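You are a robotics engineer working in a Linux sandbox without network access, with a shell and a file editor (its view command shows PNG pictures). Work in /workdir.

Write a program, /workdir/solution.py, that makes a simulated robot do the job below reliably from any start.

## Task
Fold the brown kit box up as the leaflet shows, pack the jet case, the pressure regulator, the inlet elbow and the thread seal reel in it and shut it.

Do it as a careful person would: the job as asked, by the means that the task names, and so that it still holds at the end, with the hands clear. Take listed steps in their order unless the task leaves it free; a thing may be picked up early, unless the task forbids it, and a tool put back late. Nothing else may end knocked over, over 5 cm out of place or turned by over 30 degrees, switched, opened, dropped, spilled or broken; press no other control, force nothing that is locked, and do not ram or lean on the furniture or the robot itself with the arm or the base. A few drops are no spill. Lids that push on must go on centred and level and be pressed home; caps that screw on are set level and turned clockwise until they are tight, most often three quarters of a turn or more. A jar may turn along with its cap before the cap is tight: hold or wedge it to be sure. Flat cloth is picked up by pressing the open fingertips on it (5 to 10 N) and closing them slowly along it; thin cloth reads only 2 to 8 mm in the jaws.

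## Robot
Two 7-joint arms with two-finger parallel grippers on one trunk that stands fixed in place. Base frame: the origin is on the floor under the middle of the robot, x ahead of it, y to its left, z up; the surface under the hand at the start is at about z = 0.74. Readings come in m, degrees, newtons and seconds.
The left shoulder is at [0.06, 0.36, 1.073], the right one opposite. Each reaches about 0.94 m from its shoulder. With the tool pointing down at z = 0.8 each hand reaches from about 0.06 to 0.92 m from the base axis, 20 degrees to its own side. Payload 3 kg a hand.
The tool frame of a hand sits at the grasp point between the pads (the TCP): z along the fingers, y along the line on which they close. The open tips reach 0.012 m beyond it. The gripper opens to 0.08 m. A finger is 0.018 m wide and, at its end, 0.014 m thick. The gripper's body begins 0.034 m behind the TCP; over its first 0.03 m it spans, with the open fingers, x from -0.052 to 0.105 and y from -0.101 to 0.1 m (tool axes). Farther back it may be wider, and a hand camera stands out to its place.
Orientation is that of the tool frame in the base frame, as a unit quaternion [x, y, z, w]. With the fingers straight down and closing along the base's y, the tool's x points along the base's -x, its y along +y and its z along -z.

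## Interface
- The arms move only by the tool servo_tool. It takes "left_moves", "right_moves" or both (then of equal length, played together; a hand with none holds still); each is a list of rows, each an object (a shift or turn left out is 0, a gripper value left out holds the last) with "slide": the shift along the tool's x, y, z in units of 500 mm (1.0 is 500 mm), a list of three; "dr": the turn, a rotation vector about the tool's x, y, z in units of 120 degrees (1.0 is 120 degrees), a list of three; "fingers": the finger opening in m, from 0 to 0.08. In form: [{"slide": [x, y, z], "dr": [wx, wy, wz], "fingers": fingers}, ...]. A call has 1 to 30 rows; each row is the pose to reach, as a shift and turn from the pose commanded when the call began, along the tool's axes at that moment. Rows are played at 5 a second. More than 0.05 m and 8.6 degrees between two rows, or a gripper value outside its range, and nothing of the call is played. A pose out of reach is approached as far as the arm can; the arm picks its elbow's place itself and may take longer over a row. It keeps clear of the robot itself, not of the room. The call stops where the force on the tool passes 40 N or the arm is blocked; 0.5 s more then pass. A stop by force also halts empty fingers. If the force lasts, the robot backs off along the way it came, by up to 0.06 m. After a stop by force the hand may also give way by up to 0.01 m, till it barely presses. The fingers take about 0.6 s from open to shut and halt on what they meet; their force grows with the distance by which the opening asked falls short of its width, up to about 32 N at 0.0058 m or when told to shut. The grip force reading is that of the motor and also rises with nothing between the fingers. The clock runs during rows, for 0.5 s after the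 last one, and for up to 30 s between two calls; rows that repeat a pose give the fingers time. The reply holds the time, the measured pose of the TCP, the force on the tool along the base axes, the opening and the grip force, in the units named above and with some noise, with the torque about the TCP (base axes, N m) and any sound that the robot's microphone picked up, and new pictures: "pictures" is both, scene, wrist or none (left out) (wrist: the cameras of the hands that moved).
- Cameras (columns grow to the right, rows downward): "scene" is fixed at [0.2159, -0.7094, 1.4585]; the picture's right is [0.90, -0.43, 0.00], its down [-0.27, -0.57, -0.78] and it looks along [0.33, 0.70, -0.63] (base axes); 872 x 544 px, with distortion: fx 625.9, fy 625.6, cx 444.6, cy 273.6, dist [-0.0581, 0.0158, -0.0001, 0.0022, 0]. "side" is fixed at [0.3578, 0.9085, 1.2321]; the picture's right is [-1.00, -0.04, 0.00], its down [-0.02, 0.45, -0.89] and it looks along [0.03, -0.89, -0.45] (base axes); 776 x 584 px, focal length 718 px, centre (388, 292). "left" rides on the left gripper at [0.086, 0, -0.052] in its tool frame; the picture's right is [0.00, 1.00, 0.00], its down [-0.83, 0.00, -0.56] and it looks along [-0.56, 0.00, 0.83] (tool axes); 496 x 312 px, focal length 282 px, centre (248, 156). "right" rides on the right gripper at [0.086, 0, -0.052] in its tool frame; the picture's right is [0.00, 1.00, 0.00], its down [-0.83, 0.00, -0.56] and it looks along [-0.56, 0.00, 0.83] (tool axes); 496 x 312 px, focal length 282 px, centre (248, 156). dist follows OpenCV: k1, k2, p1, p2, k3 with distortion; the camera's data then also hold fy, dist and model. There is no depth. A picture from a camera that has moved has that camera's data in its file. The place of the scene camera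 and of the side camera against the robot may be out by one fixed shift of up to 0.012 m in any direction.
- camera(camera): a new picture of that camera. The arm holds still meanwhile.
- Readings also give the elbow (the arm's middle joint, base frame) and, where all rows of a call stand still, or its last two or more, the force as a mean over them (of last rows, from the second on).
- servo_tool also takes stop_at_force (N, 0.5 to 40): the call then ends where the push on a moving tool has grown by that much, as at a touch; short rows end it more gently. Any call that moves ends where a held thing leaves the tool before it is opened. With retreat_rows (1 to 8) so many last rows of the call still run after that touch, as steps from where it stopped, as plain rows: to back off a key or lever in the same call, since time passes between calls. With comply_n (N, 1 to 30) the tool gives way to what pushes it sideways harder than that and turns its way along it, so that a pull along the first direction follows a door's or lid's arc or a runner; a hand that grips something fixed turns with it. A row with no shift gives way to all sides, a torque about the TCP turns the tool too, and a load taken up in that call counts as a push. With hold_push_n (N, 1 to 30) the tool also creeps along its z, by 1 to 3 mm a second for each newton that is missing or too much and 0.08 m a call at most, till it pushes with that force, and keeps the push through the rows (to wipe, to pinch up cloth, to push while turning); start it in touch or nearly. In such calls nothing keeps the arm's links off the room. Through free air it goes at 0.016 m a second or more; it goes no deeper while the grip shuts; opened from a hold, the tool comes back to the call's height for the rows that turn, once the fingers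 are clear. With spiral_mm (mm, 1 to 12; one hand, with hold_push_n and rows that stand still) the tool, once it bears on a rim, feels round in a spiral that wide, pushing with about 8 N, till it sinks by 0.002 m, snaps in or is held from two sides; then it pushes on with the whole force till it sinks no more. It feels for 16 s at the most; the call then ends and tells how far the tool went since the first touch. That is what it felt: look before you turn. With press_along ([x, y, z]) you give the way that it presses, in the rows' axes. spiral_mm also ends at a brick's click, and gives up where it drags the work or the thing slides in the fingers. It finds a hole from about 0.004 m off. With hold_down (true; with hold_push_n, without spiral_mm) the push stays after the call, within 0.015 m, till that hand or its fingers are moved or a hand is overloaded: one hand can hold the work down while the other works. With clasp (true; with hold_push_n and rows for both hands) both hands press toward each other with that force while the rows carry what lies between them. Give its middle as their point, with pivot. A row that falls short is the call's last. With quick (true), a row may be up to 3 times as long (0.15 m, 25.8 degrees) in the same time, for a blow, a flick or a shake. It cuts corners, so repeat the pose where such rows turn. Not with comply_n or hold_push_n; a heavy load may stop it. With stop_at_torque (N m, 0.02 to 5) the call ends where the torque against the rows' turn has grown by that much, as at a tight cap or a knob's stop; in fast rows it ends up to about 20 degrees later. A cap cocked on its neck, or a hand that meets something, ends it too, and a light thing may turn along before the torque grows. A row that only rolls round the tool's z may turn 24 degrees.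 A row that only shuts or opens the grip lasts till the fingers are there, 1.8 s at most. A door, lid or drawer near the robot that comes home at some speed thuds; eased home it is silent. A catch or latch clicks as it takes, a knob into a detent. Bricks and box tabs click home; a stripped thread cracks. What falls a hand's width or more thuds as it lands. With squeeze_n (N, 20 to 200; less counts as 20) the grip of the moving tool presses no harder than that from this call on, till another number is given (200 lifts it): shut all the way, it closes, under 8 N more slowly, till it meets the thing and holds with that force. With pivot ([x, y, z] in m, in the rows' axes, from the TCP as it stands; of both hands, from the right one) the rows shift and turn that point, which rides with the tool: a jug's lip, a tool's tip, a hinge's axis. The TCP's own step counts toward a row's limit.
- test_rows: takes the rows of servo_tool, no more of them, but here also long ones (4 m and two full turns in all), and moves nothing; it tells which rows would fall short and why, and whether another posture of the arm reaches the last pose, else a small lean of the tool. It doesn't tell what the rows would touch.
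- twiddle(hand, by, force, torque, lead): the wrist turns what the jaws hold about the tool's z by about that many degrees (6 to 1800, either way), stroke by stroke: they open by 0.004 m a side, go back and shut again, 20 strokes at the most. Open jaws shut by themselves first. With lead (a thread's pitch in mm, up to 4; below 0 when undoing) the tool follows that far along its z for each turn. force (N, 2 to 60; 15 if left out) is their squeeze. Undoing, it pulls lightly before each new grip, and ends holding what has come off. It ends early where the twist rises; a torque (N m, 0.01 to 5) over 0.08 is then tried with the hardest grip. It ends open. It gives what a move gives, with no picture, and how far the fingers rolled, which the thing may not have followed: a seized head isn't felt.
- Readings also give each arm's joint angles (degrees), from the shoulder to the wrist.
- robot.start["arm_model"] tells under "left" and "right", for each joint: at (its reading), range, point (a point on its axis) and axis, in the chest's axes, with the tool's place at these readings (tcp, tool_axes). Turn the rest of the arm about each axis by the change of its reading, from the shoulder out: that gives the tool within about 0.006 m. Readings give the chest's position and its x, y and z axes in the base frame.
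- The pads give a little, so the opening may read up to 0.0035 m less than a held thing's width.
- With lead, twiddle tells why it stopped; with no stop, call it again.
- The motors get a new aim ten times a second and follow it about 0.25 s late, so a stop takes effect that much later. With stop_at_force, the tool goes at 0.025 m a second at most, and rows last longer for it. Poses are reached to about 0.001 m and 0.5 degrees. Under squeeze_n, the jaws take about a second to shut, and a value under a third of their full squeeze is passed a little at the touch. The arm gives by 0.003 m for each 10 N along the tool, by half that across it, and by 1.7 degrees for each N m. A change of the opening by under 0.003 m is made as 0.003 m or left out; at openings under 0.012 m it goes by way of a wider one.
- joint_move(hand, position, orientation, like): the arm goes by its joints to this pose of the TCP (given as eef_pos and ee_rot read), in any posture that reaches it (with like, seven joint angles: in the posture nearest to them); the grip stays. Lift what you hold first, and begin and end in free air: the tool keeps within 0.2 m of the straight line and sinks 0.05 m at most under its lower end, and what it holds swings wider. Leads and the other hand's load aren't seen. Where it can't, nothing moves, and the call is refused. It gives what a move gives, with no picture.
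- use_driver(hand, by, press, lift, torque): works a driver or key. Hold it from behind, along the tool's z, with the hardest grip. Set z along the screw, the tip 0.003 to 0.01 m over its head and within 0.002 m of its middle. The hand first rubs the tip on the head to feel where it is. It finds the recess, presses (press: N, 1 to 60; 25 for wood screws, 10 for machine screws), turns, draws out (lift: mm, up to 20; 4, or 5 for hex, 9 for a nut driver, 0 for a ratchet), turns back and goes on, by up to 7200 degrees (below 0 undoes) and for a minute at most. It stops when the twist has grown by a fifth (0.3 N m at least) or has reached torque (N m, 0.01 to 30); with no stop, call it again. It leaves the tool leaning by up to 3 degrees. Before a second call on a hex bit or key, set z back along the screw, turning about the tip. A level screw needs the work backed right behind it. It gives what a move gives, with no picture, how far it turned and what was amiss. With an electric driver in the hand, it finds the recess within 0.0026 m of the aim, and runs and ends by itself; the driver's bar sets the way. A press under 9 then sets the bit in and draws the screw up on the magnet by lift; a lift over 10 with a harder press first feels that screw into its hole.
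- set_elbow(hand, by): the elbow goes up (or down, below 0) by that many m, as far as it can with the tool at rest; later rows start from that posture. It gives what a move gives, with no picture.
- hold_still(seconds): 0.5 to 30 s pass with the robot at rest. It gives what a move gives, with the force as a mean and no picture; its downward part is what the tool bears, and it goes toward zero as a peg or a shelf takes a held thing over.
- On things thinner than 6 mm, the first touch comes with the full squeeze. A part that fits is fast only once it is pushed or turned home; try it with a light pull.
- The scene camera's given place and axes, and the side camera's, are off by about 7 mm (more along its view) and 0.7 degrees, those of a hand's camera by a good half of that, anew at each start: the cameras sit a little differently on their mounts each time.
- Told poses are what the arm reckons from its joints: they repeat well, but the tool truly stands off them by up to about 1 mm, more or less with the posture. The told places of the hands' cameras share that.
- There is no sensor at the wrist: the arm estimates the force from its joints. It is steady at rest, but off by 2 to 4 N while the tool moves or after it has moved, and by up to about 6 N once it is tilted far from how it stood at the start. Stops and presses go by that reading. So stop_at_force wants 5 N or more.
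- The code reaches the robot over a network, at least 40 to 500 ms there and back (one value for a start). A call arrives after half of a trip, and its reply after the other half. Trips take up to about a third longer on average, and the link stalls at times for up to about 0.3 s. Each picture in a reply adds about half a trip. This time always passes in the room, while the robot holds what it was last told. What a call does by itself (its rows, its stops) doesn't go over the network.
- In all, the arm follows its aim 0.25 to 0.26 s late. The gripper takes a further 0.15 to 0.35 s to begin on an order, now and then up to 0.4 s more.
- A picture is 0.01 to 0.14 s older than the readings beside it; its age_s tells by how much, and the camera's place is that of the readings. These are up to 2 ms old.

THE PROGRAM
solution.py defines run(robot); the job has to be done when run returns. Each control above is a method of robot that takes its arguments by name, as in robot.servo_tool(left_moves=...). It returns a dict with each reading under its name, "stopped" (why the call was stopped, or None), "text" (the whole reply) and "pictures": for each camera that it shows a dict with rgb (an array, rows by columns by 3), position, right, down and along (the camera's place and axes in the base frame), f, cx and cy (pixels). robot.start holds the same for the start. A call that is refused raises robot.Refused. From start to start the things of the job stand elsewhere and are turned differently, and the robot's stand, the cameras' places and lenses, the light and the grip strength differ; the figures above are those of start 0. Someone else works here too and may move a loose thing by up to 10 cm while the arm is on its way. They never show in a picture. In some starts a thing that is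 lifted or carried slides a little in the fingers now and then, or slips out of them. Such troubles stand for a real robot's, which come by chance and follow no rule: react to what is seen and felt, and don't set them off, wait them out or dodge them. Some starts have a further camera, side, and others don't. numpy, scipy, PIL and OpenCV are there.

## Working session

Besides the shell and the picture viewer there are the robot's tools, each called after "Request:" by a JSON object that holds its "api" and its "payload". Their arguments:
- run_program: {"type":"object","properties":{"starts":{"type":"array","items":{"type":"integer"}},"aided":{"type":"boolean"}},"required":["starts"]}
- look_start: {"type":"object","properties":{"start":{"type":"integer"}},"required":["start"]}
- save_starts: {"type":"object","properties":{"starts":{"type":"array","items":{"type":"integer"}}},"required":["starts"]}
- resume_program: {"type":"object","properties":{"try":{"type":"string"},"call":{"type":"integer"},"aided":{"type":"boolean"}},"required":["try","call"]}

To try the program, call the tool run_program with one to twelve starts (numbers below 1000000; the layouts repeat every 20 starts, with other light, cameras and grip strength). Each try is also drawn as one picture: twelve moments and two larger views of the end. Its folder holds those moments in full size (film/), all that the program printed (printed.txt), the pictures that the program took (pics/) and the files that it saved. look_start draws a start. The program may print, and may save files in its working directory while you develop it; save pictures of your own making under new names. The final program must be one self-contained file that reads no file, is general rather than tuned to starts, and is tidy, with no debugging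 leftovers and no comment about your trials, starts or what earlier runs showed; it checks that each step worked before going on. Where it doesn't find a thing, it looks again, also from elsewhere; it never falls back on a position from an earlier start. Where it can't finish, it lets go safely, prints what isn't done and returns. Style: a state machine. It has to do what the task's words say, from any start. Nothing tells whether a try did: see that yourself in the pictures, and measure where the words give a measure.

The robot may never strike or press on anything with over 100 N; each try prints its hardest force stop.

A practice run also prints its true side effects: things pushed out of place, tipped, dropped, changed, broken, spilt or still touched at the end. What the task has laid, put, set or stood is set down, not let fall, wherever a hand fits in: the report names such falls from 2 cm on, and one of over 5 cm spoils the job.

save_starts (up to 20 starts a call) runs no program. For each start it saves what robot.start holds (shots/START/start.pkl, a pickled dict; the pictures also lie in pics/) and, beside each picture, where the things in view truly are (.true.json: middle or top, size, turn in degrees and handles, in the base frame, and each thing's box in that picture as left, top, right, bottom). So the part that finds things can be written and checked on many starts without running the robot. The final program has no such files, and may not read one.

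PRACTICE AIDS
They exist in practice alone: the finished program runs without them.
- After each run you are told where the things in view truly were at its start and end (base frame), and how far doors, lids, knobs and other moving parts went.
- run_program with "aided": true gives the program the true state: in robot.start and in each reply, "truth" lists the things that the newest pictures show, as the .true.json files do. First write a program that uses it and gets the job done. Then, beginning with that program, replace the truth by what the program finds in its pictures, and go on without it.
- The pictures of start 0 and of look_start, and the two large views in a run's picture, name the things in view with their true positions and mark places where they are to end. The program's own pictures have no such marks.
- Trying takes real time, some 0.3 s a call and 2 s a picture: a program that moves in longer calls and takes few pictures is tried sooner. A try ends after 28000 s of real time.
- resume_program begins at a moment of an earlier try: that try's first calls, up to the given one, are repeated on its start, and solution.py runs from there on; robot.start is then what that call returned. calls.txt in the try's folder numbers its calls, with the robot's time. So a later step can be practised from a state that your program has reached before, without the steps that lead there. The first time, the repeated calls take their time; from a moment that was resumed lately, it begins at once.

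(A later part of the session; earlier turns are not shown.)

```bash
cd /workdir && cat p1_base.py p2_model.py p5_arms.py
```

```text
"""Fold the brown kit box as its leaflet shows, pack the four parts and shut it.

The job is a state machine (class Job).  The box is tracked as a hinged model whose outline is
matched to the hand cameras' pictures.  Box frame: origin in the middle of the base on the table,
y toward the lid, x toward the side that is farther from the robot, z up.
"""
import re
from typing import NamedTuple

import cv2
import numpy as np
from scipy.spatial.transform import Rotation

X, Y, Z = np.eye(3)
TABLE = 0.74                    # height of the table top
TIP = 0.0122                    # finger tip beyond the TCP
HALF = 0.0088                   # half the width of a finger
CARD = 0.002                    # thickness of the card
HANDS = ('left', 'right')


class Trouble(Exception):
    """A step did not come out as it should."""


class OutOfReach(Trouble):
    """An arm could not follow its path."""


def vec(*values):
    return np.array(values, float)


def unit(v):
    return np.asarray(v, float) / np.linalg.norm(v)


def rot(axis, degrees):
    return cv2.Rodrigues(unit(axis) * np.radians(degrees))[0]


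def cos(degrees):
    return np.cos(np.radians(degrees))


def sin(degrees):
    return np.sin(np.radians(degrees))


def wrap(degrees, period=360):
    return (degrees + period / 2) % period - period / 2


def turn_between(a, b):
    return np.degrees(Rotation.from_matrix(a.T @ b).as_rotvec())


def upright(camera_side):
    """Tool axes with the fingers straight down and the camera toward camera_side."""
    x = unit(camera_side)
    return np.column_stack([x, np.cross(-Z, x), -Z])


# ---------------------------------------------------------------- the box as a hinged model

SIDE_X, EAR_Y, BASE_Y = 0.096, 0.075, 0.078         # creases, measured on the flat blank
WALL, TOP_Y, LID_Y, WING_X, FLAP_Y = 0.0506, -0.1344, 0.1287, 0.0922, 0.2762
SIDE_EDGE, FRONT_EDGE, WING_EDGE, FLAP_EDGE = 0.1467, -0.1838, 0.134, 0.319


def both_halves(half):
    return half + [(-x, y) for x, y in reversed(half)]


def make_panels():
    """name: (parent, a point of the crease, direction away from the crease, flat outline)"""
    panels = {
        'base': (None, (0, BASE_Y), (0, -1), both_halves([(SIDE_X, -BASE_Y), (SIDE_X, BASE_Y)])),
        'front': ('base', (0, -BASE_Y), (0, -1), both_halves([(SIDE_X, -BASE_Y), (SIDE_X, -LID_Y)])),
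        'top': ('front', (0, -LID_Y), (0, -1), both_halves([(0.094, -LID_Y), (0.094, TOP_Y)])),
        'inner': ('top', (0, TOP_Y), (0, -1), both_halves([
            (0.094, TOP_Y), (0.091, FRONT_EDGE), (0.070, FRONT_EDGE), (0.068, -0.1865),
            (0.037, -0.1865), (0.035, FRONT_EDGE)])),
        'back': (None, (0, BASE_Y), (0, 1), both_halves([(SIDE_X, BASE_Y), (SIDE_X, LID_Y)])),
        'lid': ('back', (0, LID_Y), (0, 1), both_halves([(WING_X, LID_Y), (WING_X, FLAP_Y + 0.001)])),
        'flap': ('lid', (0, FLAP_Y), (0, 1), both_halves([(0.087, FLAP_Y), (0.075, FLAP_EDGE)]))}
    ears = {-1: [(0.0975, EAR_Y), (0.145, EAR_Y), (0.145, 0.1175), (0.1355, 0.136), (0.0975, 0.136)],
            1: [(0.0975, EAR_Y), (0.145, EAR_Y), (0.145, 0.1135), (0.1355, 0.132), (0.0975, 0.132)]}
    wing = [(WING_X, 0.133), (0.105, 0.138), (0.117, 0.149), (0.128, 0.1685), (WING_EDGE, 0.1815),
            (WING_EDGE, 0.2543), (WING_X, 0.271)]
    side = [(SIDE_X, -EAR_Y), (SIDE_EDGE, -EAR_Y), (SIDE_EDGE, EAR_Y), (SIDE_X, EAR_Y)]
    for s in (1, -1):
        panels['side', s] = ('base', (s * SIDE_X, 0), (s, 0), [(s * x, y) for x, y in side])
        panels['wing', s] = ('lid', (s * WING_X, 0), (s, 0), [(s * x, y) for x, y in wing])
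        for e, ear in ears.items():
            panels['ear', s, e] = (('side', s), (0, e * EAR_Y), (0, e), [(s * x, e * y) for x, y in ear])
    return panels


PANELS = make_panels()


def hangs_on(name, creases):
    """Whether a panel moves with one of those creases."""
    return name is not None and (name in creases or hangs_on(PANELS[name][0], creases))


def rim_samples(outline, spacing=0.005):
    """Points along a panel's rim, each with a second point a little farther along."""
    points = []
    for a, b in zip(np.array(outline), np.roll(outline, -1, axis=0)):
        length = np.linalg.norm(b - a)
        count = int(length / spacing) if length > 0.008 else 0
        for t in (np.arange(count) + 0.5) / max(count, 1):
            points.append([a + (b - a) * t, a + (b - a) * (t + 0.001 / length)])
    return np.array(points)


RIMS = {name: rim_samples(panel[3]) for name, panel in PANELS.items()}


class Box:
    """Place, turn and crease angles of the box.  flip is -1 where its frame is a mirrored one.

    The base and the back wall both turn about the crease between them, measured from the table."""

    def __init__(self, x, y, yaw, flip):
        self.flip = flip
        self.state = {'x': x, 'y': y, 'yaw': yaw, **{name: 0.0 for name in PANELS}}

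    def but(self, changes):
        other = Box(0, 0, 0, self.flip)
        other.state = {**self.state, **changes}
        return other

    def axes(self):
        return rot(Z, self.state['yaw']) @ np.diag([1, self.flip, 1])

    def origin(self):
        return vec(self.state['x'], self.state['y'], TABLE)

    def world(self, points):
        return np.asarray(points, float) @ self.axes().T + self.origin()

    def local(self, points):
        return (np.asarray(points, float) - self.origin()) @ self.axes()

    def frames(self):
        """For each panel, the map from the flat blank to the base frame."""
        frames = {}
        for name, (parent, crease, out, _) in PANELS.items():
            axes, shift = frames[parent] if parent else (self.axes(), self.origin())
            fold = rot(vec(out[1], -out[0], 0), self.state[name])
            pivot = vec(*crease, CARD / 2)
            frames[name] = (axes @ fold, shift + axes @ (pivot - fold @ pivot))
        return frames

    def spot(self, name, x, y):
        """Where a point of the flat blank now is, in the box frame."""
        axes, shift = self.frames()[name]
        return self.local(axes @ vec(x, y, CARD / 2) + shift)

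    def height(self):
        return max(slab[..., 2].max() for slab in self.slabs().values()) - TABLE

    def slabs(self):
        """For each panel, the corners of its lower and upper face in the base frame."""
        return {name: np.array([[vec(*p, z) for p in PANELS[name][3]] for z in (0, CARD)]) @ axes.T + shift
                for name, (axes, shift) in self.frames().items()}


# ---------------------------------------------------------------- the arms

SIDE = {'left': 1, 'right': -1}
DOWN = upright(-X)
FAST = 0.045                    # metres per row in free air
OPEN = 0.08
SHOULDER = {hand: vec(0.06, 0.36 * side, 1.073) for hand, side in SIDE.items()}


class Pose(NamedTuple):
    place: np.ndarray           # of the TCP
    axes: np.ndarray
    opening: float = None       # None leaves the fingers as they are
    step: float = FAST          # metres per row on the way there

    def shifted(self, by, step=FAST):
        return Pose(self.place + by, self.axes, None, step)

    def withdrawn(self, distance, step=FAST):
        return self.shifted(-distance * self.axes[:, 2], step)


def to_wrist(pose, hand):
    """From a shoulder to the last joint of its arm."""
    return pose.place - 0.207 * pose.axes[:, 2] - SHOULDER[hand]


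def made_easy(pose, hand):
    """A pose that need not be exact, moved far enough from the shoulder to be easy for the arm."""
    away = (pose.place - SHOULDER[hand]) * (1, 1, 0)
    return pose._replace(place=pose.place + unit(away) * max(0, 0.37 - np.linalg.norm(away)))


def lean_and_yaw(axes, hand):
    """Split tool axes into a lean (rotation vector) and a yaw within that wrist's range, in radians."""
    swing = np.cross(-Z, axes[:, 2])
    lean = swing * np.arccos(np.clip(-axes[2, 2], -1, 1)) / (np.linalg.norm(swing) + 1e-12)
    level = cv2.Rodrigues(-lean)[0] @ axes
    inward = wrap(SIDE[hand] * np.degrees(np.arctan2(-level[1, 0], -level[0, 0])) + 35) - 35
    return vec(*lean[:2], np.radians(SIDE[hand] * inward))


def between(start, end, share, hand):
    turn = (1 - share) * lean_and_yaw(start.axes, hand) + share * lean_and_yaw(end.axes, hand)
    axes = cv2.Rodrigues(turn * (1, 1, 0))[0] @ cv2.Rodrigues(turn * Z)[0] @ DOWN
    return Pose(start.place + (end.place - start.place) * share, axes, end.opening)


def rows_needed(start, end, hand):
    turn = np.degrees(lean_and_yaw(end.axes, hand) - lean_and_yaw(start.axes, hand))
    shift = np.linalg.norm(end.place - start.place)
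    return int(np.ceil(max(shift / end.step, (np.linalg.norm(turn[:2]) + abs(turn[2])) / 8.3, 1) - 1e-6))


class Arms:
    """Plays paths of poses and keeps track of what each hand was last told."""

    def __init__(self, robot):
        self.robot, self.reply = robot, robot.start
        self.aim = {hand: self.measured(hand) for hand in HANDS}
        self.clicks = 0

    def measured(self, hand):
        return Pose(vec(*self.reply[f'{hand}_eef_pos']), Rotation.from_quat(self.reply[f'{hand}_ee_rot']).as_matrix())

    def width(self, hand):
        return self.reply[f'{hand}_gripper_width']

    def force(self, hand):
        return vec(*self.reply[f'{hand}_force'])

    def take(self, reply):
        self.reply = reply
        self.clicks += sum(line.count('click') for line in reply['text'].splitlines() if line.startswith('heard'))

    def wait(self, seconds):
        self.take(self.robot.hold_still(seconds=seconds))

    def picture(self, hand):
        return self.robot.camera(camera=hand)['pictures'][hand]

    def play(self, paths, touch=None, laden=False):
        """Move the hands together through equally many poses each.

        With touch (N) the move ends where the push has grown by that much; returns whether it did.
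        A laden hand is to lose nothing on the way."""
        rows = {hand: [] for hand in paths}
        for legs in zip(*[zip([self.aim[hand], *path], path) for hand, path in paths.items()]):
            count = max(rows_needed(*leg, hand) for hand, leg in zip(paths, legs))
            for hand, leg in zip(paths, legs):
                rows[hand] += [between(*leg, k / count, hand) for k in range(1, count + 1)]
        while any(rows.values()):
            count = min(self.rows_in_a_call(hand, poses) for hand, poses in rows.items())
            earlier = dict(self.aim)
            hitch = self.send({hand: poses[:count] for hand, poses in rows.items()}, touch)
            if not hitch:
                rows = {hand: poses[count:] for hand, poses in rows.items()}
                continue
            if touch and 'as was asked' in hitch:
                return True
            row = min(count, max(map(int, re.findall(r'\d+', hitch.split('(')[0])), default=count))
            if 'left the tool' in hitch and not laden:
                # Card that slides off the fingers ends the call and lets the other hand's push go: take both up again.
                for hand in set(HANDS) - set(paths):
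                    self.move(hand, earlier[hand]._replace(step=0.002))
                return self.play({hand: poses[row - 1:] for hand, poses in rows.items()}, touch)
            lack = re.search(r'short by ([\d.]+) m and ([\d.]+) degrees', hitch)
            if lack and float(lack[1]) < 0.008 and float(lack[2]) < 7:
                return self.play({hand: poses[row:] for hand, poses in rows.items()}, touch, laden)
            raise (OutOfReach if lack else Trouble)(hitch)
        return False

    def rows_in_a_call(self, hand, poses):
        too_far = [np.linalg.norm(turn_between(self.aim[hand].axes, pose.axes)) > 115 for pose in poses[:30]]
        return too_far.index(True) if any(too_far) else len(too_far)

    def send(self, rows, touch):
        """Play one call.  Returns why it ended early, or None."""
        request = {'stop_at_force': touch} if touch else {}
        for hand, poses in rows.items():
            start = self.aim[hand]
            request[f'{hand}_moves'] = [
                {'slide': ((pose.place - start.place) @ start.axes / 0.5).tolist(),
                 'dr': (turn_between(start.axes, pose.axes) / 120).tolist(),
                 **({} if pose.opening is None else {'fingers': float(pose.opening)})} for pose in poses]
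        self.take(self.robot.servo_tool(**request))
        if self.reply['stopped']:
            self.aim = {hand: self.measured(hand) for hand in HANDS}
            return self.reply['stopped']
        short = next((line for line in self.reply['text'].splitlines() if 'out of reach' in line), None)
        for hand, poses in rows.items():
            self.aim[hand] = self.measured(hand) if short else poses[-1]._replace(opening=None)
        return short

    def move(self, hand, *poses, touch=None, laden=False):
        return self.play({hand: poses}, touch, laden)

    def grip(self, hand, opening):
        push = np.linalg.norm(self.force(hand))
        self.move(hand, self.aim[hand]._replace(opening=opening))
        if np.linalg.norm(self.force(hand)) < push - 6:         # opening from a hold lets the push go
            self.aim[hand] = self.measured(hand)

    def travel(self, goals, height):
        """Back out along the fingers, go across with the TCP at least height above the table, and down to each hand's goal."""
        level = TABLE + height
        paths = {}
        for hand, goal in goals.items():
            start = self.aim[hand]
            paths[hand] = [start.withdrawn(max(0, level - start.place[2]) / -start.axes[2, 2]),
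                           goal._replace(place=goal.place + Z * max(0, level - goal.place[2]), step=FAST), goal]
        try:
            self.play(paths)
            stuck = False
        except OutOfReach:
            stuck = True
        for hand, (_, over, goal) in paths.items():
            if stuck or self.twisted(hand, 60):
                now = self.aim[hand]
                self.move(hand, now.shifted(Z * max(0, level + 0.04 - now.place[2])))
                self.swing_to(hand, over.shifted(Z * max(0, level + 0.04 - over.place[2])))
                self.move(hand, over, goal)
            now = self.measured(hand)
            if np.linalg.norm(now.place - goal.place) > 0.0015 or np.linalg.norm(turn_between(now.axes, goal.axes)) > 1.5:
                self.aim[hand] = now
                self.move(hand, goal)
            self.raise_elbow(hand)

    def raise_elbow(self, hand):
        """An elbow that has swung sideways brings the forearms together: put it back on top."""
        sideways = unit(np.cross(Z, to_wrist(self.aim[hand], hand)))
        if abs(sideways @ (self.reply[f'{hand}_elbow'] - SHOULDER[hand])) > 0.08:
            self.take(self.robot.set_elbow(hand=hand, by=0.3))

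    def twisted(self, hand, degrees):
        return abs(self.reply[f'{hand}_joint angles'][2]) > degrees

    def swing_to(self, hand, pose):
        """Go by the joints to a pose in free air, arriving with the elbow on top and the joints far from their ends."""
        x, y, _ = to_wrist(pose, hand)
        bearing = np.degrees(np.arctan2(-SIDE[hand] * y, x))
        roll = bearing + np.degrees(SIDE[hand] * lean_and_yaw(pose.axes, hand)[2])
        try:
            self.take(self.robot.joint_move(hand=hand, position=pose.place.tolist(), like=[bearing, 10, 0, 130, 0, 50, roll],
                                            orientation=Rotation.from_matrix(pose.axes).as_quat().tolist()))
        except self.robot.Refused:
            return
        self.aim[hand] = self.measured(hand)

    def mend_posture(self, hand):
        if self.twisted(hand, 25):
            self.swing_to(hand, self.aim[hand])
```

```bash
cd /workdir && cat cl.sh && cat dev.py | head -120 && grep -n "STATE\|state\|front_wall" runs/078_start55/log.txt | head -40
```

```text
#!/bin/bash
# cl.sh RUN_startN firstcall lastcall [q] : compact log by call numbers
awk -v a=$2 -v b=$3 '{n=$1; sub("#","",n); if(n+0>=a && n+0<=b) print}' runs/$1/log.txt | sed -E 's/ S[fn]=[^ ]+//g; s/ E[fn][FB]=[^ ]+//g; s/^ +//; s/  +/ /g; s/\[ /[/g; s/ \]/]/g; s/(-?[0-9]+)\.[0-9]? /\1 /g; s/(-?[0-9]+)\.[0-9]?\]/\1]/g; s/ \(the readings.*//; s/ t[0-9]+ / /' | if [ -z "$4" ]; then sed -E 's/ q\[[^]]*\]//'; else cat; fi | grep -E "${G:-.}" | cut -c1-${W:-160} | head -${N:-70}


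# ================= development harness
import pickle, base64, zlib, traceback, time
np.set_printoptions(precision=1, suppress=True, linewidth=200)
_LOG = open('log.txt', 'w')
class _Stop(BaseException): pass
class _Proxy:
    def __init__(s, robot, n): s._r = robot; s.n = n; s.start = robot.start; s.Refused = robot.Refused; s.T = {}; s.seen = {}; s.clock = robot.start['clock']; s.last = robot.start
    def __getattr__(s, name):
        f = getattr(s._r, name)
        def call(**k):
            pickle.dump(dict(_snap(_J), state=_ST[-1], site=None), _SN); _SN.flush()
            try: r = f(**k)
            except s.Refused as e:
                s.n += 1; log('REFUSED', name, e); raise
            s.n += 1; s.clock = r.get('clock', s.clock); s.last = r
            if name == 'camera': s.T.update({t['name'].replace('brown kit box ', ''): dict(t, n=s.n) for t in r.get('truth', [])})
            extra = [l for l in r['text'].split('\n') if l and not l.startswith(('left_', 'right_', 'left joints', 'right joints', 'chest', 'clock', 'stops'))]
            if name in ('servo_tool', 'joint_move', 'set_elbow'):
                for h in HANDS:
                    if h + '_moves' in k or k.get('hand') == h:
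                        p = vec(*r[h + '_eef_pos']); b = _J.box
                        F = vec(*r[h + '_force'])
                        _LOG.write(f"      #{s.n} t{s.clock:.0f} {name[2] if name[2]=='t' else name[0]} {h[0]} {(b.local(p) if b else p)*1000} F{F@b.axes() if b else F} w{r[h+'_gripper_width']*1000:.1f} q{[round(a) for a in r[h+'_joint angles']]}".replace(', ', ' ') + s.changes(r) + '\n')
            if extra and name != 'camera': log('  txt', str(extra)[:260])
            if name == 'camera' and k['camera'] != 'scene' and (PEEK == '1' or _ST[-1] in PEEK.split(',')): s.camera(camera='scene')
            return r
        return call
    def changes(s, r):
        out = ''
        for t in r.get('truth', []):
            n = t['name'].replace('brown kit box ', ''); v = t.get('now')
            if v is not None and abs(v - s.seen.get(n, 0)) > 2: s.seen[n] = v; out += ' ' + ''.join(w[0] for w in n.split()).upper() + f'={v:.0f}'
            if n == 'brown kit box':
                v = vec(*t['centre'], t['yaw'] / 1000 * 1.5)
                if np.abs(v - s.seen.get(n, 0)).max() > 0.0025: s.seen[n] = v; out += f" B{t['centre']}{t['yaw']}"
        return out
def log(*a):
    _LOG.write(f'#{_P.n} t{_P.clock:.0f} ' + ' '.join(map(str, a)) + '\n'); _LOG.flush()
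def _tname(k, flip):
    if isinstance(k, str): return {'front': 'front wall', 'top': 'wall top', 'inner': 'inner wall', 'back': 'back wall', 'lid': 'lid', 'flap': 'lid flap'}.get(k)
    side = 'right' if k[1] * flip > 0 else 'left'
    return side + {'side': ' side', 'wing': ' lid wing'}.get(k[0], (' front ear' if k[-1] < 0 else ' back ear'))
def _short(k): return k if isinstance(k, str) else k[0][0].upper() + ''.join('nf'[v > 0] if i == 0 else 'FB'[v > 0] for i, v in enumerate(k[1:]))
def report(tag, box, since):
    T = {n: t for n, t in _P.T.items() if t['n'] >= since}; B = T.get('brown kit box'); s = box.state
    out = f"{tag} ({s['x']:.3f},{s['y']:.3f},{s['yaw']:.1f})"
    if B: out += f" err({(s['x']-B['centre'][0])*1000:.1f},{(s['y']-B['centre'][1])*1000:.1f},{wrap(s['yaw']-B['yaw'],180):.1f}) tilt{B['tilt']}"
    for k in PANELS:
        t = T.get(_tname(k, box.flip), {}).get('now')
        if abs(s[k]) > 1.5 or (t is not None and abs(t) > 1.5): out += f" {_short(k)}={s[k]:.0f}" + ('' if t is None else f'/{t:.0f}')
    log(out)
_fit = fit_box
def fit_box(views, box, slack, *a, **k):
    r = _fit(views, box, slack, *a, **k)
    if 'unknown' in k: return r
    report(f'  fit n{r[1]} sh{share_of_table(views, r[0]):.3f}', r[0], _P.n - len(views) * (2 if PEEK == '1' or _ST[-1] in PEEK.split(',') else 1) + 1)
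    pickle.dump(dict(views=[v.pic for v in views], before=(box.state, box.flip), after=r[0].state, slack=slack, mounts=_J.mounts, T=_P.T), open(f'fit_{_P.n}.pkl', 'wb')) if KEEP else 0
    return r
_vinit = View.__init__
def _vi(s, picture, hand, mounts, opening): _vinit(s, picture, hand, mounts, opening); s.pic = (picture, hand, opening)
View.__init__ = _vi
_note = Skills.note_parts
def _np(self, views, grid):
    f = _note(self, views, grid)
    log('  parts', *[f"{n.split()[-1]}({p[0]:.3f},{p[1]:.3f},{a:.0f})" + (f"err{(p-_P.T[n]['centre'][:2])*1000}{wrap(a-_P.T[n]['yaw'],PARTS[n].period):.0f}" if n in _P.T else '') for n, (m, p, a) in f.items()])
    return f
Skills.note_parts = _np
_SN = open('snap.pkl', 'wb')
def _snap(self):
    d = {k: v for k, v in self.__dict__.items() if k not in ('arms', 'box', 'site', 'check', 'load')}
    return dict(d=d, box=self.box and (self.box.state, self.box.flip), site=self.site and self.site.__dict__, aim={h: tuple(p) for h, p in self.arms.aim.items()}, n=_P.n)
def _wrap_state(name):
    f = getattr(Job, name)
    def g(self):
        S = dict(_snap(self), state=name)
        open(f'state_{_P.n}_{name}.b64', 'wb').write(base64.b64encode(zlib.compress(pickle.dumps(S))))
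        log('STATE', name); _ST.append(name)
        if name in STOP_AT: raise _Stop()
        try: return f(self)
        except Trouble as e:
            log('TROUBLE', name, str(e)[:200], [f'{fr.name}' for fr in traceback.extract_tb(e.__traceback__)][1:5]); _P.troubles = getattr(_P, '_t', None)
            _TR.append(name)
            if len(_TR) > MAX_TROUBLE: raise _Stop()
            raise
    setattr(Job, name, g)
_TR = []; _ST = ['']
for _n in STEPS: _wrap_state(_n)
_Proxy._t = None
def run(robot):
    global _P, _J
    S = RESUME and pickle.loads(zlib.decompress(base64.b64decode(RESUME)))
    _P = _Proxy(robot, S['n'] if S else 0); _J = job = Job(_P); state = 'survey'
    if S:
        job.__dict__.update(S['d']); state = FROM or S['state']
        if S['box']: job.box = Box(0, 0, 0, S['box'][1]).but(S['box'][0])
        if S['site']: job.site = Site.__new__(Site); job.site.__dict__.update(S['site'])
        job.arms.aim = {h: Pose(*p) for h, p in S['aim'].items()}
    try: job.run(state)
    except _Stop: print('stopped by harness', _TR)
    except Exception: log(traceback.format_exc()); print(traceback.format_exc()[-600:])
    log('END')
1:#0 t0 STATE survey
8:#6 t4 STATE calibrate
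18:#18 t19 STATE clear
30:#29 t38 STATE clear
42:#40 t58 STATE clear
43:#40 t58 STATE near_side
78:#75 t124 STATE shift
90:#85 t144 STATE shift
94:#88 t147 STATE far_side
135:#129 t221 STATE ears
179:#175 t328 STATE ears
186:#180 t336 STATE front_wall
218:#215 t425 TROUBLE front_wall the front wall does not come up ['front_wall']
229:#226 t440 STATE front_wall
256:#256 t526 TROUBLE front_wall the front wall does not come up ['front_wall']
267:#267 t541 STATE front_wall
296:#299 t629 TROUBLE front_wall the front wall does not come up ['front_wall']
307:#310 t644 STATE front_wall
334:#340 t728 TROUBLE front_wall the front wall does not come up ['front_wall']
346:#352 t745 STATE front_wall
374:#383 t834 TROUBLE front_wall the front wall does not come up ['front_wall']
386:#395 t850 STATE front_wall
413:#425 t934 TROUBLE front_wall the front wall does not come up ['front_wall']
```

```bash
cd /workdir && W=220 ./cl.sh 078_start55 175 216; echo; grep -n "STATE\|TROUBLE" runs/078_start56/log.txt | head -20
```

```text
#175 s r [-46 69 44] F[0 0 0] w29 LBE=90
#175 STATE ears
#176 s l [-0 266 22] F[-0 1 -1] w79
#177 s l [-14 293 153] F[-0 -0 -0] w0
#177 s r [-27 -99 153] F[0 0 -0] w0
#178 s l [-19 280 172] F[-0 -0 -1] w0
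#178 s r [-19 -159 171] F[0 1 -1] w0
#180 fit n302 sh0.001 (0.526,-0.059,1.0) err(0.7,0.3,0.0) tilt0
#180 STATE front_wall
#181 s l [-20 279 172] F[-0 -0 -1] w0
#181 s r [-20 -159 171] F[0 1 -0] w0
#183 fit n314 sh0.001 (0.526,-0.059,1.0) err(0.6,0.2,0.0) tilt0 front=3/0 top=-2/1 inner=-2/-0
#184 s l [-5 163 119] F[-0 1 0] w79
#185 s l [-0 123 44] F[-0 0 -0] w79
#186 s l [0 123 17] F[-4 3 13] w79
#187 s l [0 123 17] F[-5 3 16] w79
#188 s r [-0 -199 182] F[1 1 -0] w0
#189 fit n147 sh0.004 (0.526,-0.061,1.1) err(1.0,-2.3,0.1) tilt0 front=5 top=-2
#190 s r [0 -151 25] F[0 -0 0] w79
#191 s r [0 -149 13] F[0 -2 4] w79
#192 s r [0 -141 13] F[0 -4 5] w79
#193 s r [0 -140 13] F[0 -9 6] w79
#194 s r [0 -140 13] F[0 -10 4] w79
#195 s r [-0 -25 83] F[1 -0 -1] w79 FW=6 WT=40
#197 s r [0 -118 118] F[0 0 1] w79
#198 s r [-0 -199 181] F[1 0 -0] w0
#199 fit n153 sh0.000 (0.527,-0.062,1.0) err(0.5,-3.6,-0.0) tilt0 front=11 top=31 inner=2/-0
#200 s r [0 -187 68] F[0 -0 0] w79
#201 s r [0 -70 114] F[0 -1 -0] w79 IW=9 WT=82 FW=21
#203 s r [-0 -176 124] F[1 1 -0] w79 IW=1 WT=43 FW=8
#204 s r [-0 -199 181] F[0 0 -0] w0
#205 fit n161 sh0.000 (0.526,-0.062,1.1) err(0.4,-4.0,0.1) tilt0 front=3 top=90 inner=75/1
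#206 s r [-0 -187 67] F[1 -0 0] w79
#207 s r [0 -56 108] F[0 -2 1] w79 B[0.526, -0.058, 0.746]1 BW=4 IW=10 WT=100 FW=25
#209 s r [-0 -177 124] F[1 1 0] w79 B[0.526, -0.058, 0.741]1 BW=-0 IW=2 WT=53 FW=9
#210 s r [-0 -199 181] F[0 0 1] w0
#211 fit n177 sh0.000 (0.527,-0.062,0.7) err(1.0,-3.8,-0.3) tilt0 front=11 top=86 inner=86/2
#212 s r [0 -186 77] F[1 0 0] w79
#213 s r [0 -55 108] F[0 -2 -0] w79 B[0.526, -0.058, 0.744]1 BW=2 IW=8 FW=22 WT=100
#215 s r [-0 -177 124] F[0 0 -0] w79 B[0.526, -0.058, 0.741]1 BW=-0 IW=2 WT=56 FW=9
#215 TROUBLE front_wall the front wall does not come up ['front_wall']
#216 s r [-0 -176 124] F[0 0 -0] w79

1:#0 t0 STATE survey
8:#6 t5 STATE calibrate
18:#18 t19 STATE clear
30:#29 t39 STATE clear
41:#39 t54 STATE clear
42:#39 t54 STATE near_side
83:#80 t126 STATE shift
96:#91 t151 STATE shift
100:#94 t154 STATE far_side
142:#136 t224 STATE ears
185:#181 t328 STATE ears
192:#186 t336 STATE front_wall
238:#235 t429 TROUBLE front_wall the front wall does not come up ['front_wall']
249:#246 t444 STATE front_wall
297:#297 t538 TROUBLE front_wall the front wall does not come up ['front_wall']
311:#311 t558 STATE front_wall
359:#362 t652 TROUBLE front_wall the front wall does not come up ['front_wall']
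370:#373 t667 STATE front_wall
418:#424 t762 TROUBLE front_wall the front wall does not come up ['front_wall']
429:#435 t776 STATE front_wall
```

```bash
cd /workdir && W=220 ./cl.sh 078_start56 186 236; for s in 32 45 46 47 48 49 50 53 54 57; do echo == $s; n=$(grep "STATE front_wall" runs/078_start$s/log.txt | head -1 | sed 's/#\([0-9]*\).*/\1/'); W=150 G="FW|WT|fit|F\[[-0-9]+ -[0-9]+ [0-9]+\]" N=9 ./cl.sh 078_start$s $((n+9)) $((n+20)); done
```

```text
#186 fit n273 sh0.001 (0.492,-0.060,1.5) err(-1.4,-0.3,-0.5) tilt0
#186 STATE front_wall
#187 s l [-20 280 172] F[-0 -1 -0] w0
#187 s r [-19 -160 172] F[0 -0 -0] w0
#189 fit n288 sh0.000 (0.492,-0.060,1.6) err(-1.3,-0.4,-0.4) tilt0 front=3/1 top=-2/1 inner=-2/-0
#190 s l [-5 163 121] F[-0 0 -1] w80
#191 s l [-0 122 45] F[-0 -1 0] w80
#192 s l [-0 122 17] F[-3 -1 14] w79 BW=-0
#193 s r [-0 -199 182] F[0 0 0] w0
#194 fit n144 sh0.003 (0.493,-0.063,1.4) err(-0.1,-3.1,-0.6) tilt0 front=5 top=-2
#195 s r [0 -151 26] F[1 -0 0] w80
#196 s r [0 -148 13] F[0 -2 2] w80
#197 s r [0 -139 14] F[2 -0 -0] w79
#198 s r [0 -139 14] F[2 -5 0] w80
#199 s r [0 -138 13] F[0 -10 3] w80
#200 s r [0 -25 84] F[1 -2 2] w80 IW=7 WT=27 FW=88
#202 s r [-0 -117 120] F[0 1 -1] w80 IW=3 WT=18 FW=44
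#203 s r [-0 -199 182] F[1 0 -0] w0
#204 fit n250 sh0.000 (0.494,-0.067,1.4) err(1.3,-7.5,-0.6) tilt0 front=49 top=17/18 inner=1/3
#205 s r [0 -102 112] F[0 0 0] w79
#206 s r [0 -98 98] F[1 -1 -0] w79
#207 s r [-0 -90 98] F[1 -1 -0] w79
#208 s r [0 -86 99] F[2 -1 -0] w79 FW=47
#209 s r [-0 -84 98] F[1 -0 -0] w79
#210 s r [0 -81 98] F[1 -1 -0] w79 FW=50
#211 s r [-0 -25 84] F[0 -1 1] w79 WT=22 FW=87
#213 s r [-0 -117 119] F[0 1 -0] w79 WT=18 FW=47
#214 s r [0 -199 183] F[1 0 0] w0
#215 fit n256 sh0.000 (0.494,-0.063,1.4) err(1.1,-4.1,-0.6) tilt0 front=48 top=19/18 inner=2/3
#216 s r [0 -100 112] F[1 1 0] w80
#217 s r [0 -96 99] F[0 -0 -0] w80
#218 s r [0 -88 99] F[0 -0 -1] w80
#219 s r [0 -84 99] F[0 0 -1] w80 FW=50
#220 s r [0 -82 99] F[0 0 -1] w80
#221 s r [0 -79 99] F[-0 -0 -1] w80 FW=53
#222 s r [0 -25 84] F[2 -0 0] w80 WT=22 FW=90
#224 s r [0 -117 120] F[0 1 -0] w80 WT=18 FW=49
#225 s r [0 -200 182] F[-0 0 0] w0
#226 fit n162 sh0.000 (0.494,-0.062,1.4) err(1.1,-3.4,-0.6) tilt0 front=56 top=4/18 inner=4/3
#227 s r [0 -98 115] F[1 -0 0] w80
#228 s r [-0 -95 101] F[1 0 0] w80
#229 s r [-0 -87 102] F[1 -1 -0] w80
#230 s r [0 -84 102] F[1 -0 -0] w80 FW=51
#231 s r [0 -82 101] F[1 -0 0] w80
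#232 s r [0 -79 101] F[1 -0 0] w80 FW=54
#233 s r [0 -25 84] F[0 -2 1] w80 WT=23 FW=90
#235 s r [-0 -118 119] F[1 0 -1] w80 WT=18 FW=50
#235 TROUBLE front_wall the front wall does not come up ['front_wall']
#236 s r [0 -118 119] F[1 -0 -2] w80
== 32
#189 s r [-0 -151 26] F[1 -0 2] w79
#190 s r [-0 -147 13] F[0 -1 3] w79
#191 s r [-0 -141 13] F[-1 -7 4] w80
#192 s r [-0 -141 13] F[0 -9 1] w80
#193 s r [-0 -25 84] F[-0 -1 2] w79 IW=13 WT=82 FW=52
#195 s r [-0 -118 118] F[-0 0 0] w79 IW=2 WT=43 FW=24
#197 fit n186 sh0.000 (0.537,-0.062,1.1) err(0.2,-2.6,0.1) tilt0 front=24 top=45 inner=-0/2
#199 s r [-0 -61 53] F[0 -1 2] w52 WT=82 IW=10 FW=90
== 45
#195 fit n136 sh0.003 (0.485,-0.061,1.5) err(-0.7,-1.8,0.5) tilt0 front=4
#197 s r [-0 -148 14] F[0 -2 4] w79
#198 s r [-0 -140 14] F[-0 -2 5] w79
#199 s r [-0 -139 14] F[-1 -6 5] w80
#200 s r [-0 -139 14] F[-0 -9 5] w80
#201 s r [-0 -26 84] F[2 -0 1] w79 IW=12 WT=83 FW=51
#203 s r [-1 -118 119] F[-0 0 2] w79 IW=1 WT=43 FW=23
#205 fit n230 sh0.000 (0.485,-0.061,1.5) err(-0.7,-2.8,0.5) tilt0 front=24 top=42 inner=2/1
#206 s r [-0 -195 48] F[0 -1 2] w59
== 46
#240 s r [0 -147 13] F[-1 -0 2] w80
#241 s r [0 -142 13] F[0 -5 2] w80
#242 s r [0 -142 13] F[0 -8 3] w80
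#243 s r [-0 -25 84] F[2 -2 0] w80 IW=12 WT=82 FW=54
#245 s r [0 -118 119] F[0 1 -1] w80 IW=1 WT=42 FW=24
#247 fit n194 sh0.000 (0.445,-0.059,0.7) err(-0.4,-0.5,-0.3) tilt0 front=25 top=44
#249 s r [-0 -61 53] F[-1 -0 1] w51 WT=82 IW=8 FW=90
== 47
#192 s l [0 -140 13] F[-1 -2 3] w80
#193 s l [0 -140 13] F[-1 -7 4] w80
#194 s l [-0 -25 84] F[-2 -0 2] w80 IW=13 WT=83 FW=51
#196 s l [-0 -119 119] F[-0 0 1] w79 IW=2 WT=42 FW=22
#198 fit n191 sh0.000 (0.490,0.062,-1.2) err(0.4,3.6,-0.2) tilt0 front=23 top=46 inner=0/2
#199 s l [-0 -195 47] F[-0 -0 0] w60
#200 s l [-0 -61 52] F[0 2 2] w52 WT=82 IW=10 FW=89 RFE=95 RS=88
== 48
#189 s r [-0 -149 13] F[0 -3 0] w80
#193 s r [-0 -25 84] F[-1 -3 1] w80 IW=12 WT=79 FW=55
#195 s r [-0 -119 118] F[-0 -0 0] w80 IW=1 WT=40 FW=25
#197 fit n209 sh0.000 (0.546,-0.059,0.8) err(1.4,-2.1,-0.2) tilt0 front=26 top=33 inner=9/1
#198 s r [0 -195 49] F[-2 -4 2] w60
#199 s r [-0 -62 52] F[-1 -1 2] w52 WT=83 IW=9 FW=88
== 49
#214 s r [1 -152 26] F[-1 -0 0] w79
#215 s r [0 -148 14] F[0 -1 0] w79
#216 s r [0 -141 13] F[-3 -3 2] w79
#217 s r [0 -140 13] F[-3 -7 3] w80
#218 s r [0 -140 13] F[-1 -9 3] w80
#219 s r [0 -25 84] F[-0 -2 0] w79 IW=12 WT=82 FW=52
#221 s r [0 -118 119] F[-1 0 -0] w79 IW=1 WT=43 FW=24
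#224 fit n171 sh0.000 (0.550,-0.060,1.6) err(-0.4,-2.8,0.6) tilt0 front=24 top=46
#225 s r [0 -194 48] F[-0 -0 0] w60
== 50
#211 s r [-0 -151 26] F[0 -0 0] w79
#212 s r [-0 -148 14] F[-0 -1 2] w80
#213 s r [-0 -142 13] F[0 -7 3] w80
#214 s r [-0 -142 13] F[0 -7 3] w80
#215 s r [-0 -142 13] F[0 -9 1] w80
#216 s r [-0 -25 84] F[-0 -2 2] w80 IW=12 FW=41 WT=87
#218 s r [-0 -118 119] F[-1 1 0] w79 IW=2 WT=44 FW=17
#219 s r [-0 -200 182] F[0 -0 0] w0
#220 fit n269 sh0.000 (0.539,-0.059,0.7) err(1.3,-0.9,-0.3) tilt0 front=18 top=42 inner=4/2
== 53
#206 s r [-1 -139 13] F[-0 -2 3] w80
#207 s r [-1 -139 13] F[-2 -7 4] w80
#208 s r [-0 -24 84] F[-0 0 1] w80 IW=12 WT=80 FW=54
#210 s r [-1 -118 119] F[-0 2 -0] w80 IW=1 WT=41 FW=24
#212 fit n253 sh0.000 (0.521,-0.060,1.5) err(0.3,-2.3,-0.5) tilt0 front=25 top=39 inner=4/1
#214 s r [-0 -61 53] F[-1 1 2] w52 WT=83 IW=8 FW=90
== 54
#188 fit n137 sh0.004 (0.534,-0.061,1.1) err(-0.4,-2.1,0.1) tilt0 front=5 top=-2
#190 s r [-0 -148 13] F[-0 -0 2] w80
#191 s r [-0 -141 13] F[-3 -5 2] w80
#192 s r [-0 -141 13] F[-2 -7 3] w80
#193 s r [-0 -141 13] F[-1 -10 3] w80
#194 s r [-0 -25 84] F[-0 -3 1] w80 IW=14 WT=79 FW=55
#196 s r [-1 -118 118] F[0 -1 -0] w80 IW=2 WT=41 FW=26
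#198 fit n148 sh0.001 (0.534,-0.061,0.9) err(-0.3,-3.0,-0.1) tilt0 front=27 top=90 inner=60/2
== 57
#211 fit n132 sh0.005 (0.481,-0.061,1.7) err(0.5,-2.5,0.7) tilt0 front=5 top=-2
#213 s r [0 -148 14] F[-1 -2 3] w80
#214 s r [0 -140 14] F[-0 -4 2] w80
#215 s r [0 -140 14] F[-0 -9 2] w80
#216 s r [0 -25 84] F[-0 -2 1] w80 IW=14 WT=80 FW=54
#218 s r [0 -118 119] F[-1 0 0] w80 IW=2 WT=41 FW=24
#220 fit n179 sh0.000 (0.481,-0.060,1.5) err(-0.7,-2.0,0.5) tilt0 front=25 top=45 inner=-1/2
#222 s r [0 -61 52] F[-0 0 2] w51 WT=83 IW=10 FW=90
```

```bash
cd /workdir && W=220 N=60 ./cl.sh 078_start55 129 175 | grep -E "=|STATE"; cat tmp/ears.py; python3 tmp/ears.py 078; ls runs/078_start55 | head -30
```

```text
#129 STATE ears
#140 s r [98 -100 45] F[1 1 0] w29 RFE=-20
#141 s r [82 -122 45] F[1 1 0] w29 RFE=3
#142 s r [82 -123 46] F[0 -0 0] w1 RFE=15
#143 s r [54 -47 46] F[1 -3 0] w1 RFE=125
#144 s r [75 -30 46] F[-0 -2 1] w1 RFE=156
#146 s r [46 -70 46] F[3 -0 0] w1 RFE=96
#147 s r [45 -69 45] F[1 1 -0] w29 RFE=91
#149 s r [-99 -101 45] F[0 0 0] w30 LFE=-19
#150 s r [-83 -123 45] F[1 0 0] w30 LFE=2
#151 s r [-83 -123 45] F[2 0 -0] w1 LFE=15
#152 s r [-55 -46 45] F[1 -1 0] w1 LFE=125
#153 s r [-75 -29 45] F[1 1 3] w1 LFE=156
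#155 s r [-46 -69 46] F[0 0 -0] w1 LFE=96
#156 s r [-46 -69 46] F[0 0 0] w29 LFE=91
#159 s r [99 100 44] F[0 -0 0] w30 RBE=-19
#160 s r [83 123 44] F[0 0 0] w30 RBE=1
#161 s r [83 123 44] F[0 0 -0] w1 RBE=15
#162 s r [54 46 44] F[0 -0 1] w1 RBE=124
#163 s r [75 28 45] F[-0 -2 2] w1 RBE=156
#165 s r [46 69 44] F[0 -1 2] w1 RBE=96
#166 s r [45 69 44] F[0 0 0] w29 RBE=90
#168 s r [-99 101 44] F[1 0 0] w30 LBE=-21
#169 s r [-83 123 44] F[1 0 0] w30 LBE=-0
#170 s r [-83 123 44] F[1 -0 -0] w1 LBE=14
#171 s r [-54 47 44] F[1 0 -0] w1 LBE=124
#172 s r [-75 30 44] F[1 2 1] w1 LBE=156
#174 s r [-46 69 44] F[1 1 0] w1 LBE=96
#175 s r [-46 69 44] F[0 0 0] w29 LBE=90
#175 STATE ears
import re,glob,sys
for f in sum([sorted(glob.glob(f'runs/{r}_*/log.txt')) for r in sys.argv[1:]],[]):
    st=None; V={}; o=f.split('/')[1]; done=set(); n=0; t0=None
    for l in open(f):
        m=re.search(r'STATE (\w+)',l)
        if m:
            if m[1]=='front_wall' and 'fw' not in done: done.add('fw'); o+=' ears '+str([V.get(k) for k in ('LFE','RFE','LBE','RBE','LS','RS')])
            if m[1]=='roll_over' and 'ro' not in done: done.add('ro'); o+=f" strokes {n} FW{V.get('FW')} WT{V.get('WT')}"
            if m[1]=='back_wall' and 'bw' not in done: done.add('bw'); o+=f" locked FW{V.get('FW')} WT{V.get('WT')} IW{V.get('IW')} clicks {cl}"
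            st=m[1]; cl=0
        if st=='front_wall' and re.search(r'\[ *-?[0-9.]+ +-2\d\.\d +8\d\.',l): n+=1
        if 'heard' in l and st: cl+=l.count('click')
        if l.startswith('   '):
            for k,v in re.findall(r' ([A-Z]+)=(-?\d+)',l): V[k]=int(v)
    print(o)
078_start32 ears [91, 91, 91, 90, 89, 91] strokes 0 FW24 WT43 locked FW90 WT87 IW91 clicks 2
078_start45 ears [90, 90, 90, 90, 89, 91] strokes 0 FW23 WT43 locked FW89 WT88 IW91 clicks 2
078_start46 ears [91, 90, 90, 90, 90, 90] strokes 1 FW24 WT42 locked FW90 WT89 IW91 clicks 2
078_start47 ears [90, 90, 90, 90, 91, 84] strokes 1 FW22 WT42 locked FW89 WT86 IW94 clicks 2
078_start48 ears [91, 90, 90, 90, 91, 90] strokes 1 FW25 WT40 locked FW88 WT89 IW90 clicks 2
078_start49 ears [91, 91, 91, 91, 90, 92] strokes 1 FW24 WT43 locked FW88 WT88 IW91 clicks 2
078_start50 ears [91, 90, 90, 90, 90, 90] strokes 1 FW18 WT44 locked FW89 WT88 IW92 clicks 2
078_start53 ears [90, 90, 90, 90, 89, 90] strokes 1 FW24 WT41 locked FW90 WT89 IW90 clicks 2
078_start54 ears [91, 91, 91, 91, 90, 92] strokes 1 FW26 WT41 locked FW89 WT88 IW91 clicks 2
078_start55 ears [91, 91, 90, 90, 89, 90]
078_start56 ears [90, 91, 90, 91, 90, 90]
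078_start57 ears [90, 90, 91, 90, 91, 90] strokes 1 FW24 WT41 locked FW90 WT89 IW90 clicks 2
calls.txt
film
film.png
fit_107.pkl
fit_117.pkl
fit_129.pkl
fit_134.pkl
fit_18.pkl
fit_180.pkl
fit_183.pkl
fit_189.pkl
fit_199.pkl
fit_205.pkl
fit_211.pkl
fit_226.pkl
fit_229.pkl
fit_234.pkl
fit_240.pkl
fit_246.pkl
fit_252.pkl
fit_267.pkl
fit_271.pkl
fit_277.pkl
fit_283.pkl
fit_289.pkl
fit_295.pkl
fit_310.pkl
fit_313.pkl
fit_318.pkl
fit_324.pkl
```

```bash
cd /workdir && cat fv.py | head -30; python3 fv.py 078_start55 189 199 205 211; ls runs/078_start55/pics | sed -n 30,50p; tail -5 runs/078_start55/printed.txt
```

```text
# fv.py RUN_start calls... : overlay fitted model on the views of fit_N.pkl
import sys,pickle,glob
exec(''.join(open(f).read()+'\n' for f in('p1_base.py','p2_model.py','p3_vision.py','p4_site.py')))
def loadfit(run,n):
    d=pickle.load(open(glob.glob(f'runs/{run}*/fit_{n}.pkl')[0],'rb')); V=[View(p,h,d['mounts'],o) for p,h,o in d['views']]
    return d,V,Box(0,0,0,d['before'][1]).but(d['before'][0]),Box(0,0,0,d['before'][1]).but(d['after'])
if __name__=='__main__':
  ims=[]
  for a in sys.argv[1:]:
    if not a.isdigit(): run=a; continue
    d,V,b0,b=loadfit(run,a)
    for v in V:
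        im=np.uint8(v.rgb[:,:,::-1]).copy()
        cv2.drawContours(im,cv2.findContours(v.silhouette(b),cv2.RETR_LIST,cv2.CHAIN_APPROX_NONE)[0],-1,(255,0,255),1); cv2.putText(im,f'{run} {a}',(3,12),0,0.4,(0,255,255)); ims.append(im)
  c=min(3,len(ims)) if len(ims)!=4 else 2
  while len(ims)%c: ims.append(ims[0]*0)
  cv2.imwrite('tmp/a.png',np.vstack([np.hstack(ims[i:i+c]) for i in range(0,len(ims),c)]))
019_left.png
020_right.json
020_right.png
024_right.json
024_right.png
038_left.json
038_left.png
051_left.json
051_left.png
052_right.json
052_right.png
060_left.json
060_left.png
072_left.json
072_left.png
081_left.json
081_left.png
093_left.json
093_left.png
099_left.json
099_left.png
the front wall: the front wall does not come up
the front wall: the front wall does not come up
the front wall: the front wall does not come up
the front wall: the front wall does not come up
stopped by harness ['front_wall', 'front_wall', 'front_wall', 'front_wall', 'front_wall', 'front_wall']
```

View /workdir/tmp/a.png

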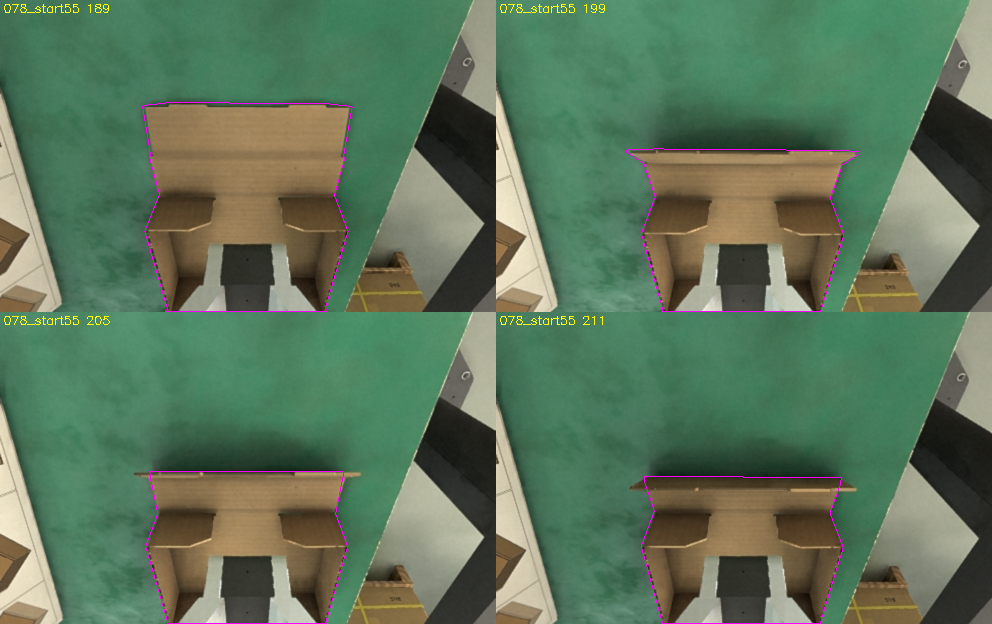

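```bash
cd /workdir && cat build.py; cat x4.py | head -30; cat ed.py
```

```text
import sys,glob
# build.py [final] [stop=a,b] [resume=RUN:CALL] [from=state] [max=N] [keep=1]
A=dict((a.split('=')+[''])[:2] for a in sys.argv[1:])
src='\n\n'.join(open(f).read().rstrip('\n')+'\n' for f in('p1_base.py','p2_model.py','p3_vision.py','p4_site.py','p5_arms.py','p6_job.py'))
if 'final' not in A:
    R=None
    if 'resume' in A:
        r,n=A['resume'].split(':'); f=glob.glob(f'runs/{r}*/state_{n}_*.b64') or glob.glob(f'runs/{r}*/state_*_{n}.b64')
        if f: f=sorted(f,key=lambda x:int(x.split('state_')[1].split('_')[0]))[0]; print(f); R=open(f).read()
        else:
            import pickle,zlib,base64
            site=pickle.loads(zlib.decompress(base64.b64decode(open(sorted(glob.glob(f'runs/{r}/state_*.b64'))[-1]).read())))['site']
            fh=open(f'runs/{r}/snap.pkl','rb')
            while (S:=pickle.load(fh))['n']<int(n): pass
            S['site']=site; print(S['n'],S['state']); R=base64.b64encode(zlib.compress(pickle.dumps(S))).decode()
    src+=f"\nSTOP_AT={A.get('stop','').split(',')!r}\nMAX_TROUBLE={int(A.get('max',2))}\nKEEP={int(A.get('keep',1))}\nPEEK={A.get('peek','')!r}\nFROM={A.get('from')!r}\nRESUME={R!r}\n"+open('dev.py').read()
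    if 'extra' in A: src+=open(A['extra']).read()
open('solution.py','w').write(src); compile(src,'solution.py','exec')

def _exp(self):
    hand = self.front
    def astride(y, z, tilt, gap, opening=None, step=0.008):
        return self.at((0, y, z), rot(X, tilt) @ DOWN, (0, -gap / 2, TIP), gap if opening is None else opening, step)
    self.arms.move(hand, astride(-0.0825, 0.009, 0, 0.024, step=0.002))
    for y, gap in ((-0.082, 0.02), (-0.081, 0.016), (-0.080, 0.012)):
        self.arms.move(hand, astride(y, 0.009, 0, gap))
    self.arms.move(hand, astride(-0.080, 0.009, 0, 0.012, 0.0))
    self.arms.wait(0.5)
    self.arms.grip(hand, 0.0085)
    for z in (0.007, 0.005, 0.003, 0.001, -0.001, -0.003):
        self.arms.move(hand, astride(-0.080, z, 0, 0.012, 0.0085, 0.001))
        if self.arms.force(hand)[2] > 22: break
    self.arms.wait(0.5)
    self.arms.grip(hand, 0.0)
    self.arms.wait(0.5)
    self.arms.grip(hand, 0.0085)
    self.arms.wait(0.5)
    self.arms.aim[hand] = self.arms.measured(hand)
    for z in range(4):
        self.arms.move(hand, self.arms.aim[hand].shifted(Z * -0.002, 0.001))
        if self.arms.force(hand)[2] > 22: break
    self.arms.grip(hand, 0.02)
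    self.arms.move(hand, self.arms.aim[hand].shifted(Z * 0.07, 0.02))
    raise _Stop()
Job.roll_over = _exp
def sub(f,*pairs):
    s=open(f).read()
    for a,b in zip(pairs[::2],pairs[1::2]):
        assert s.count(a)==1,(s.count(a),a)
        s=s.replace(a,b)
    open(f,'w').write(s)
def method(f,name,new):
    import re
    s=open(f).read(); m=re.search(r'^( *)def '+name+r'\(.*?(?=^\1(def |# )|^\S|\Z)' if True else '',s,re.S|re.M)
    i=m.start(); ind=m.group(1); L=s[i:].split('\n'); n=1
    while n<len(L) and (not L[n].strip() or L[n].startswith(ind+' ')): n+=1
    while not L[n-1].strip(): n-=1
    open(f,'w').write(s[:i]+new.strip('\n')+('\n' if new.strip() else '')+'\n'.join(L[n+(0 if new.strip() else 1):]))
```

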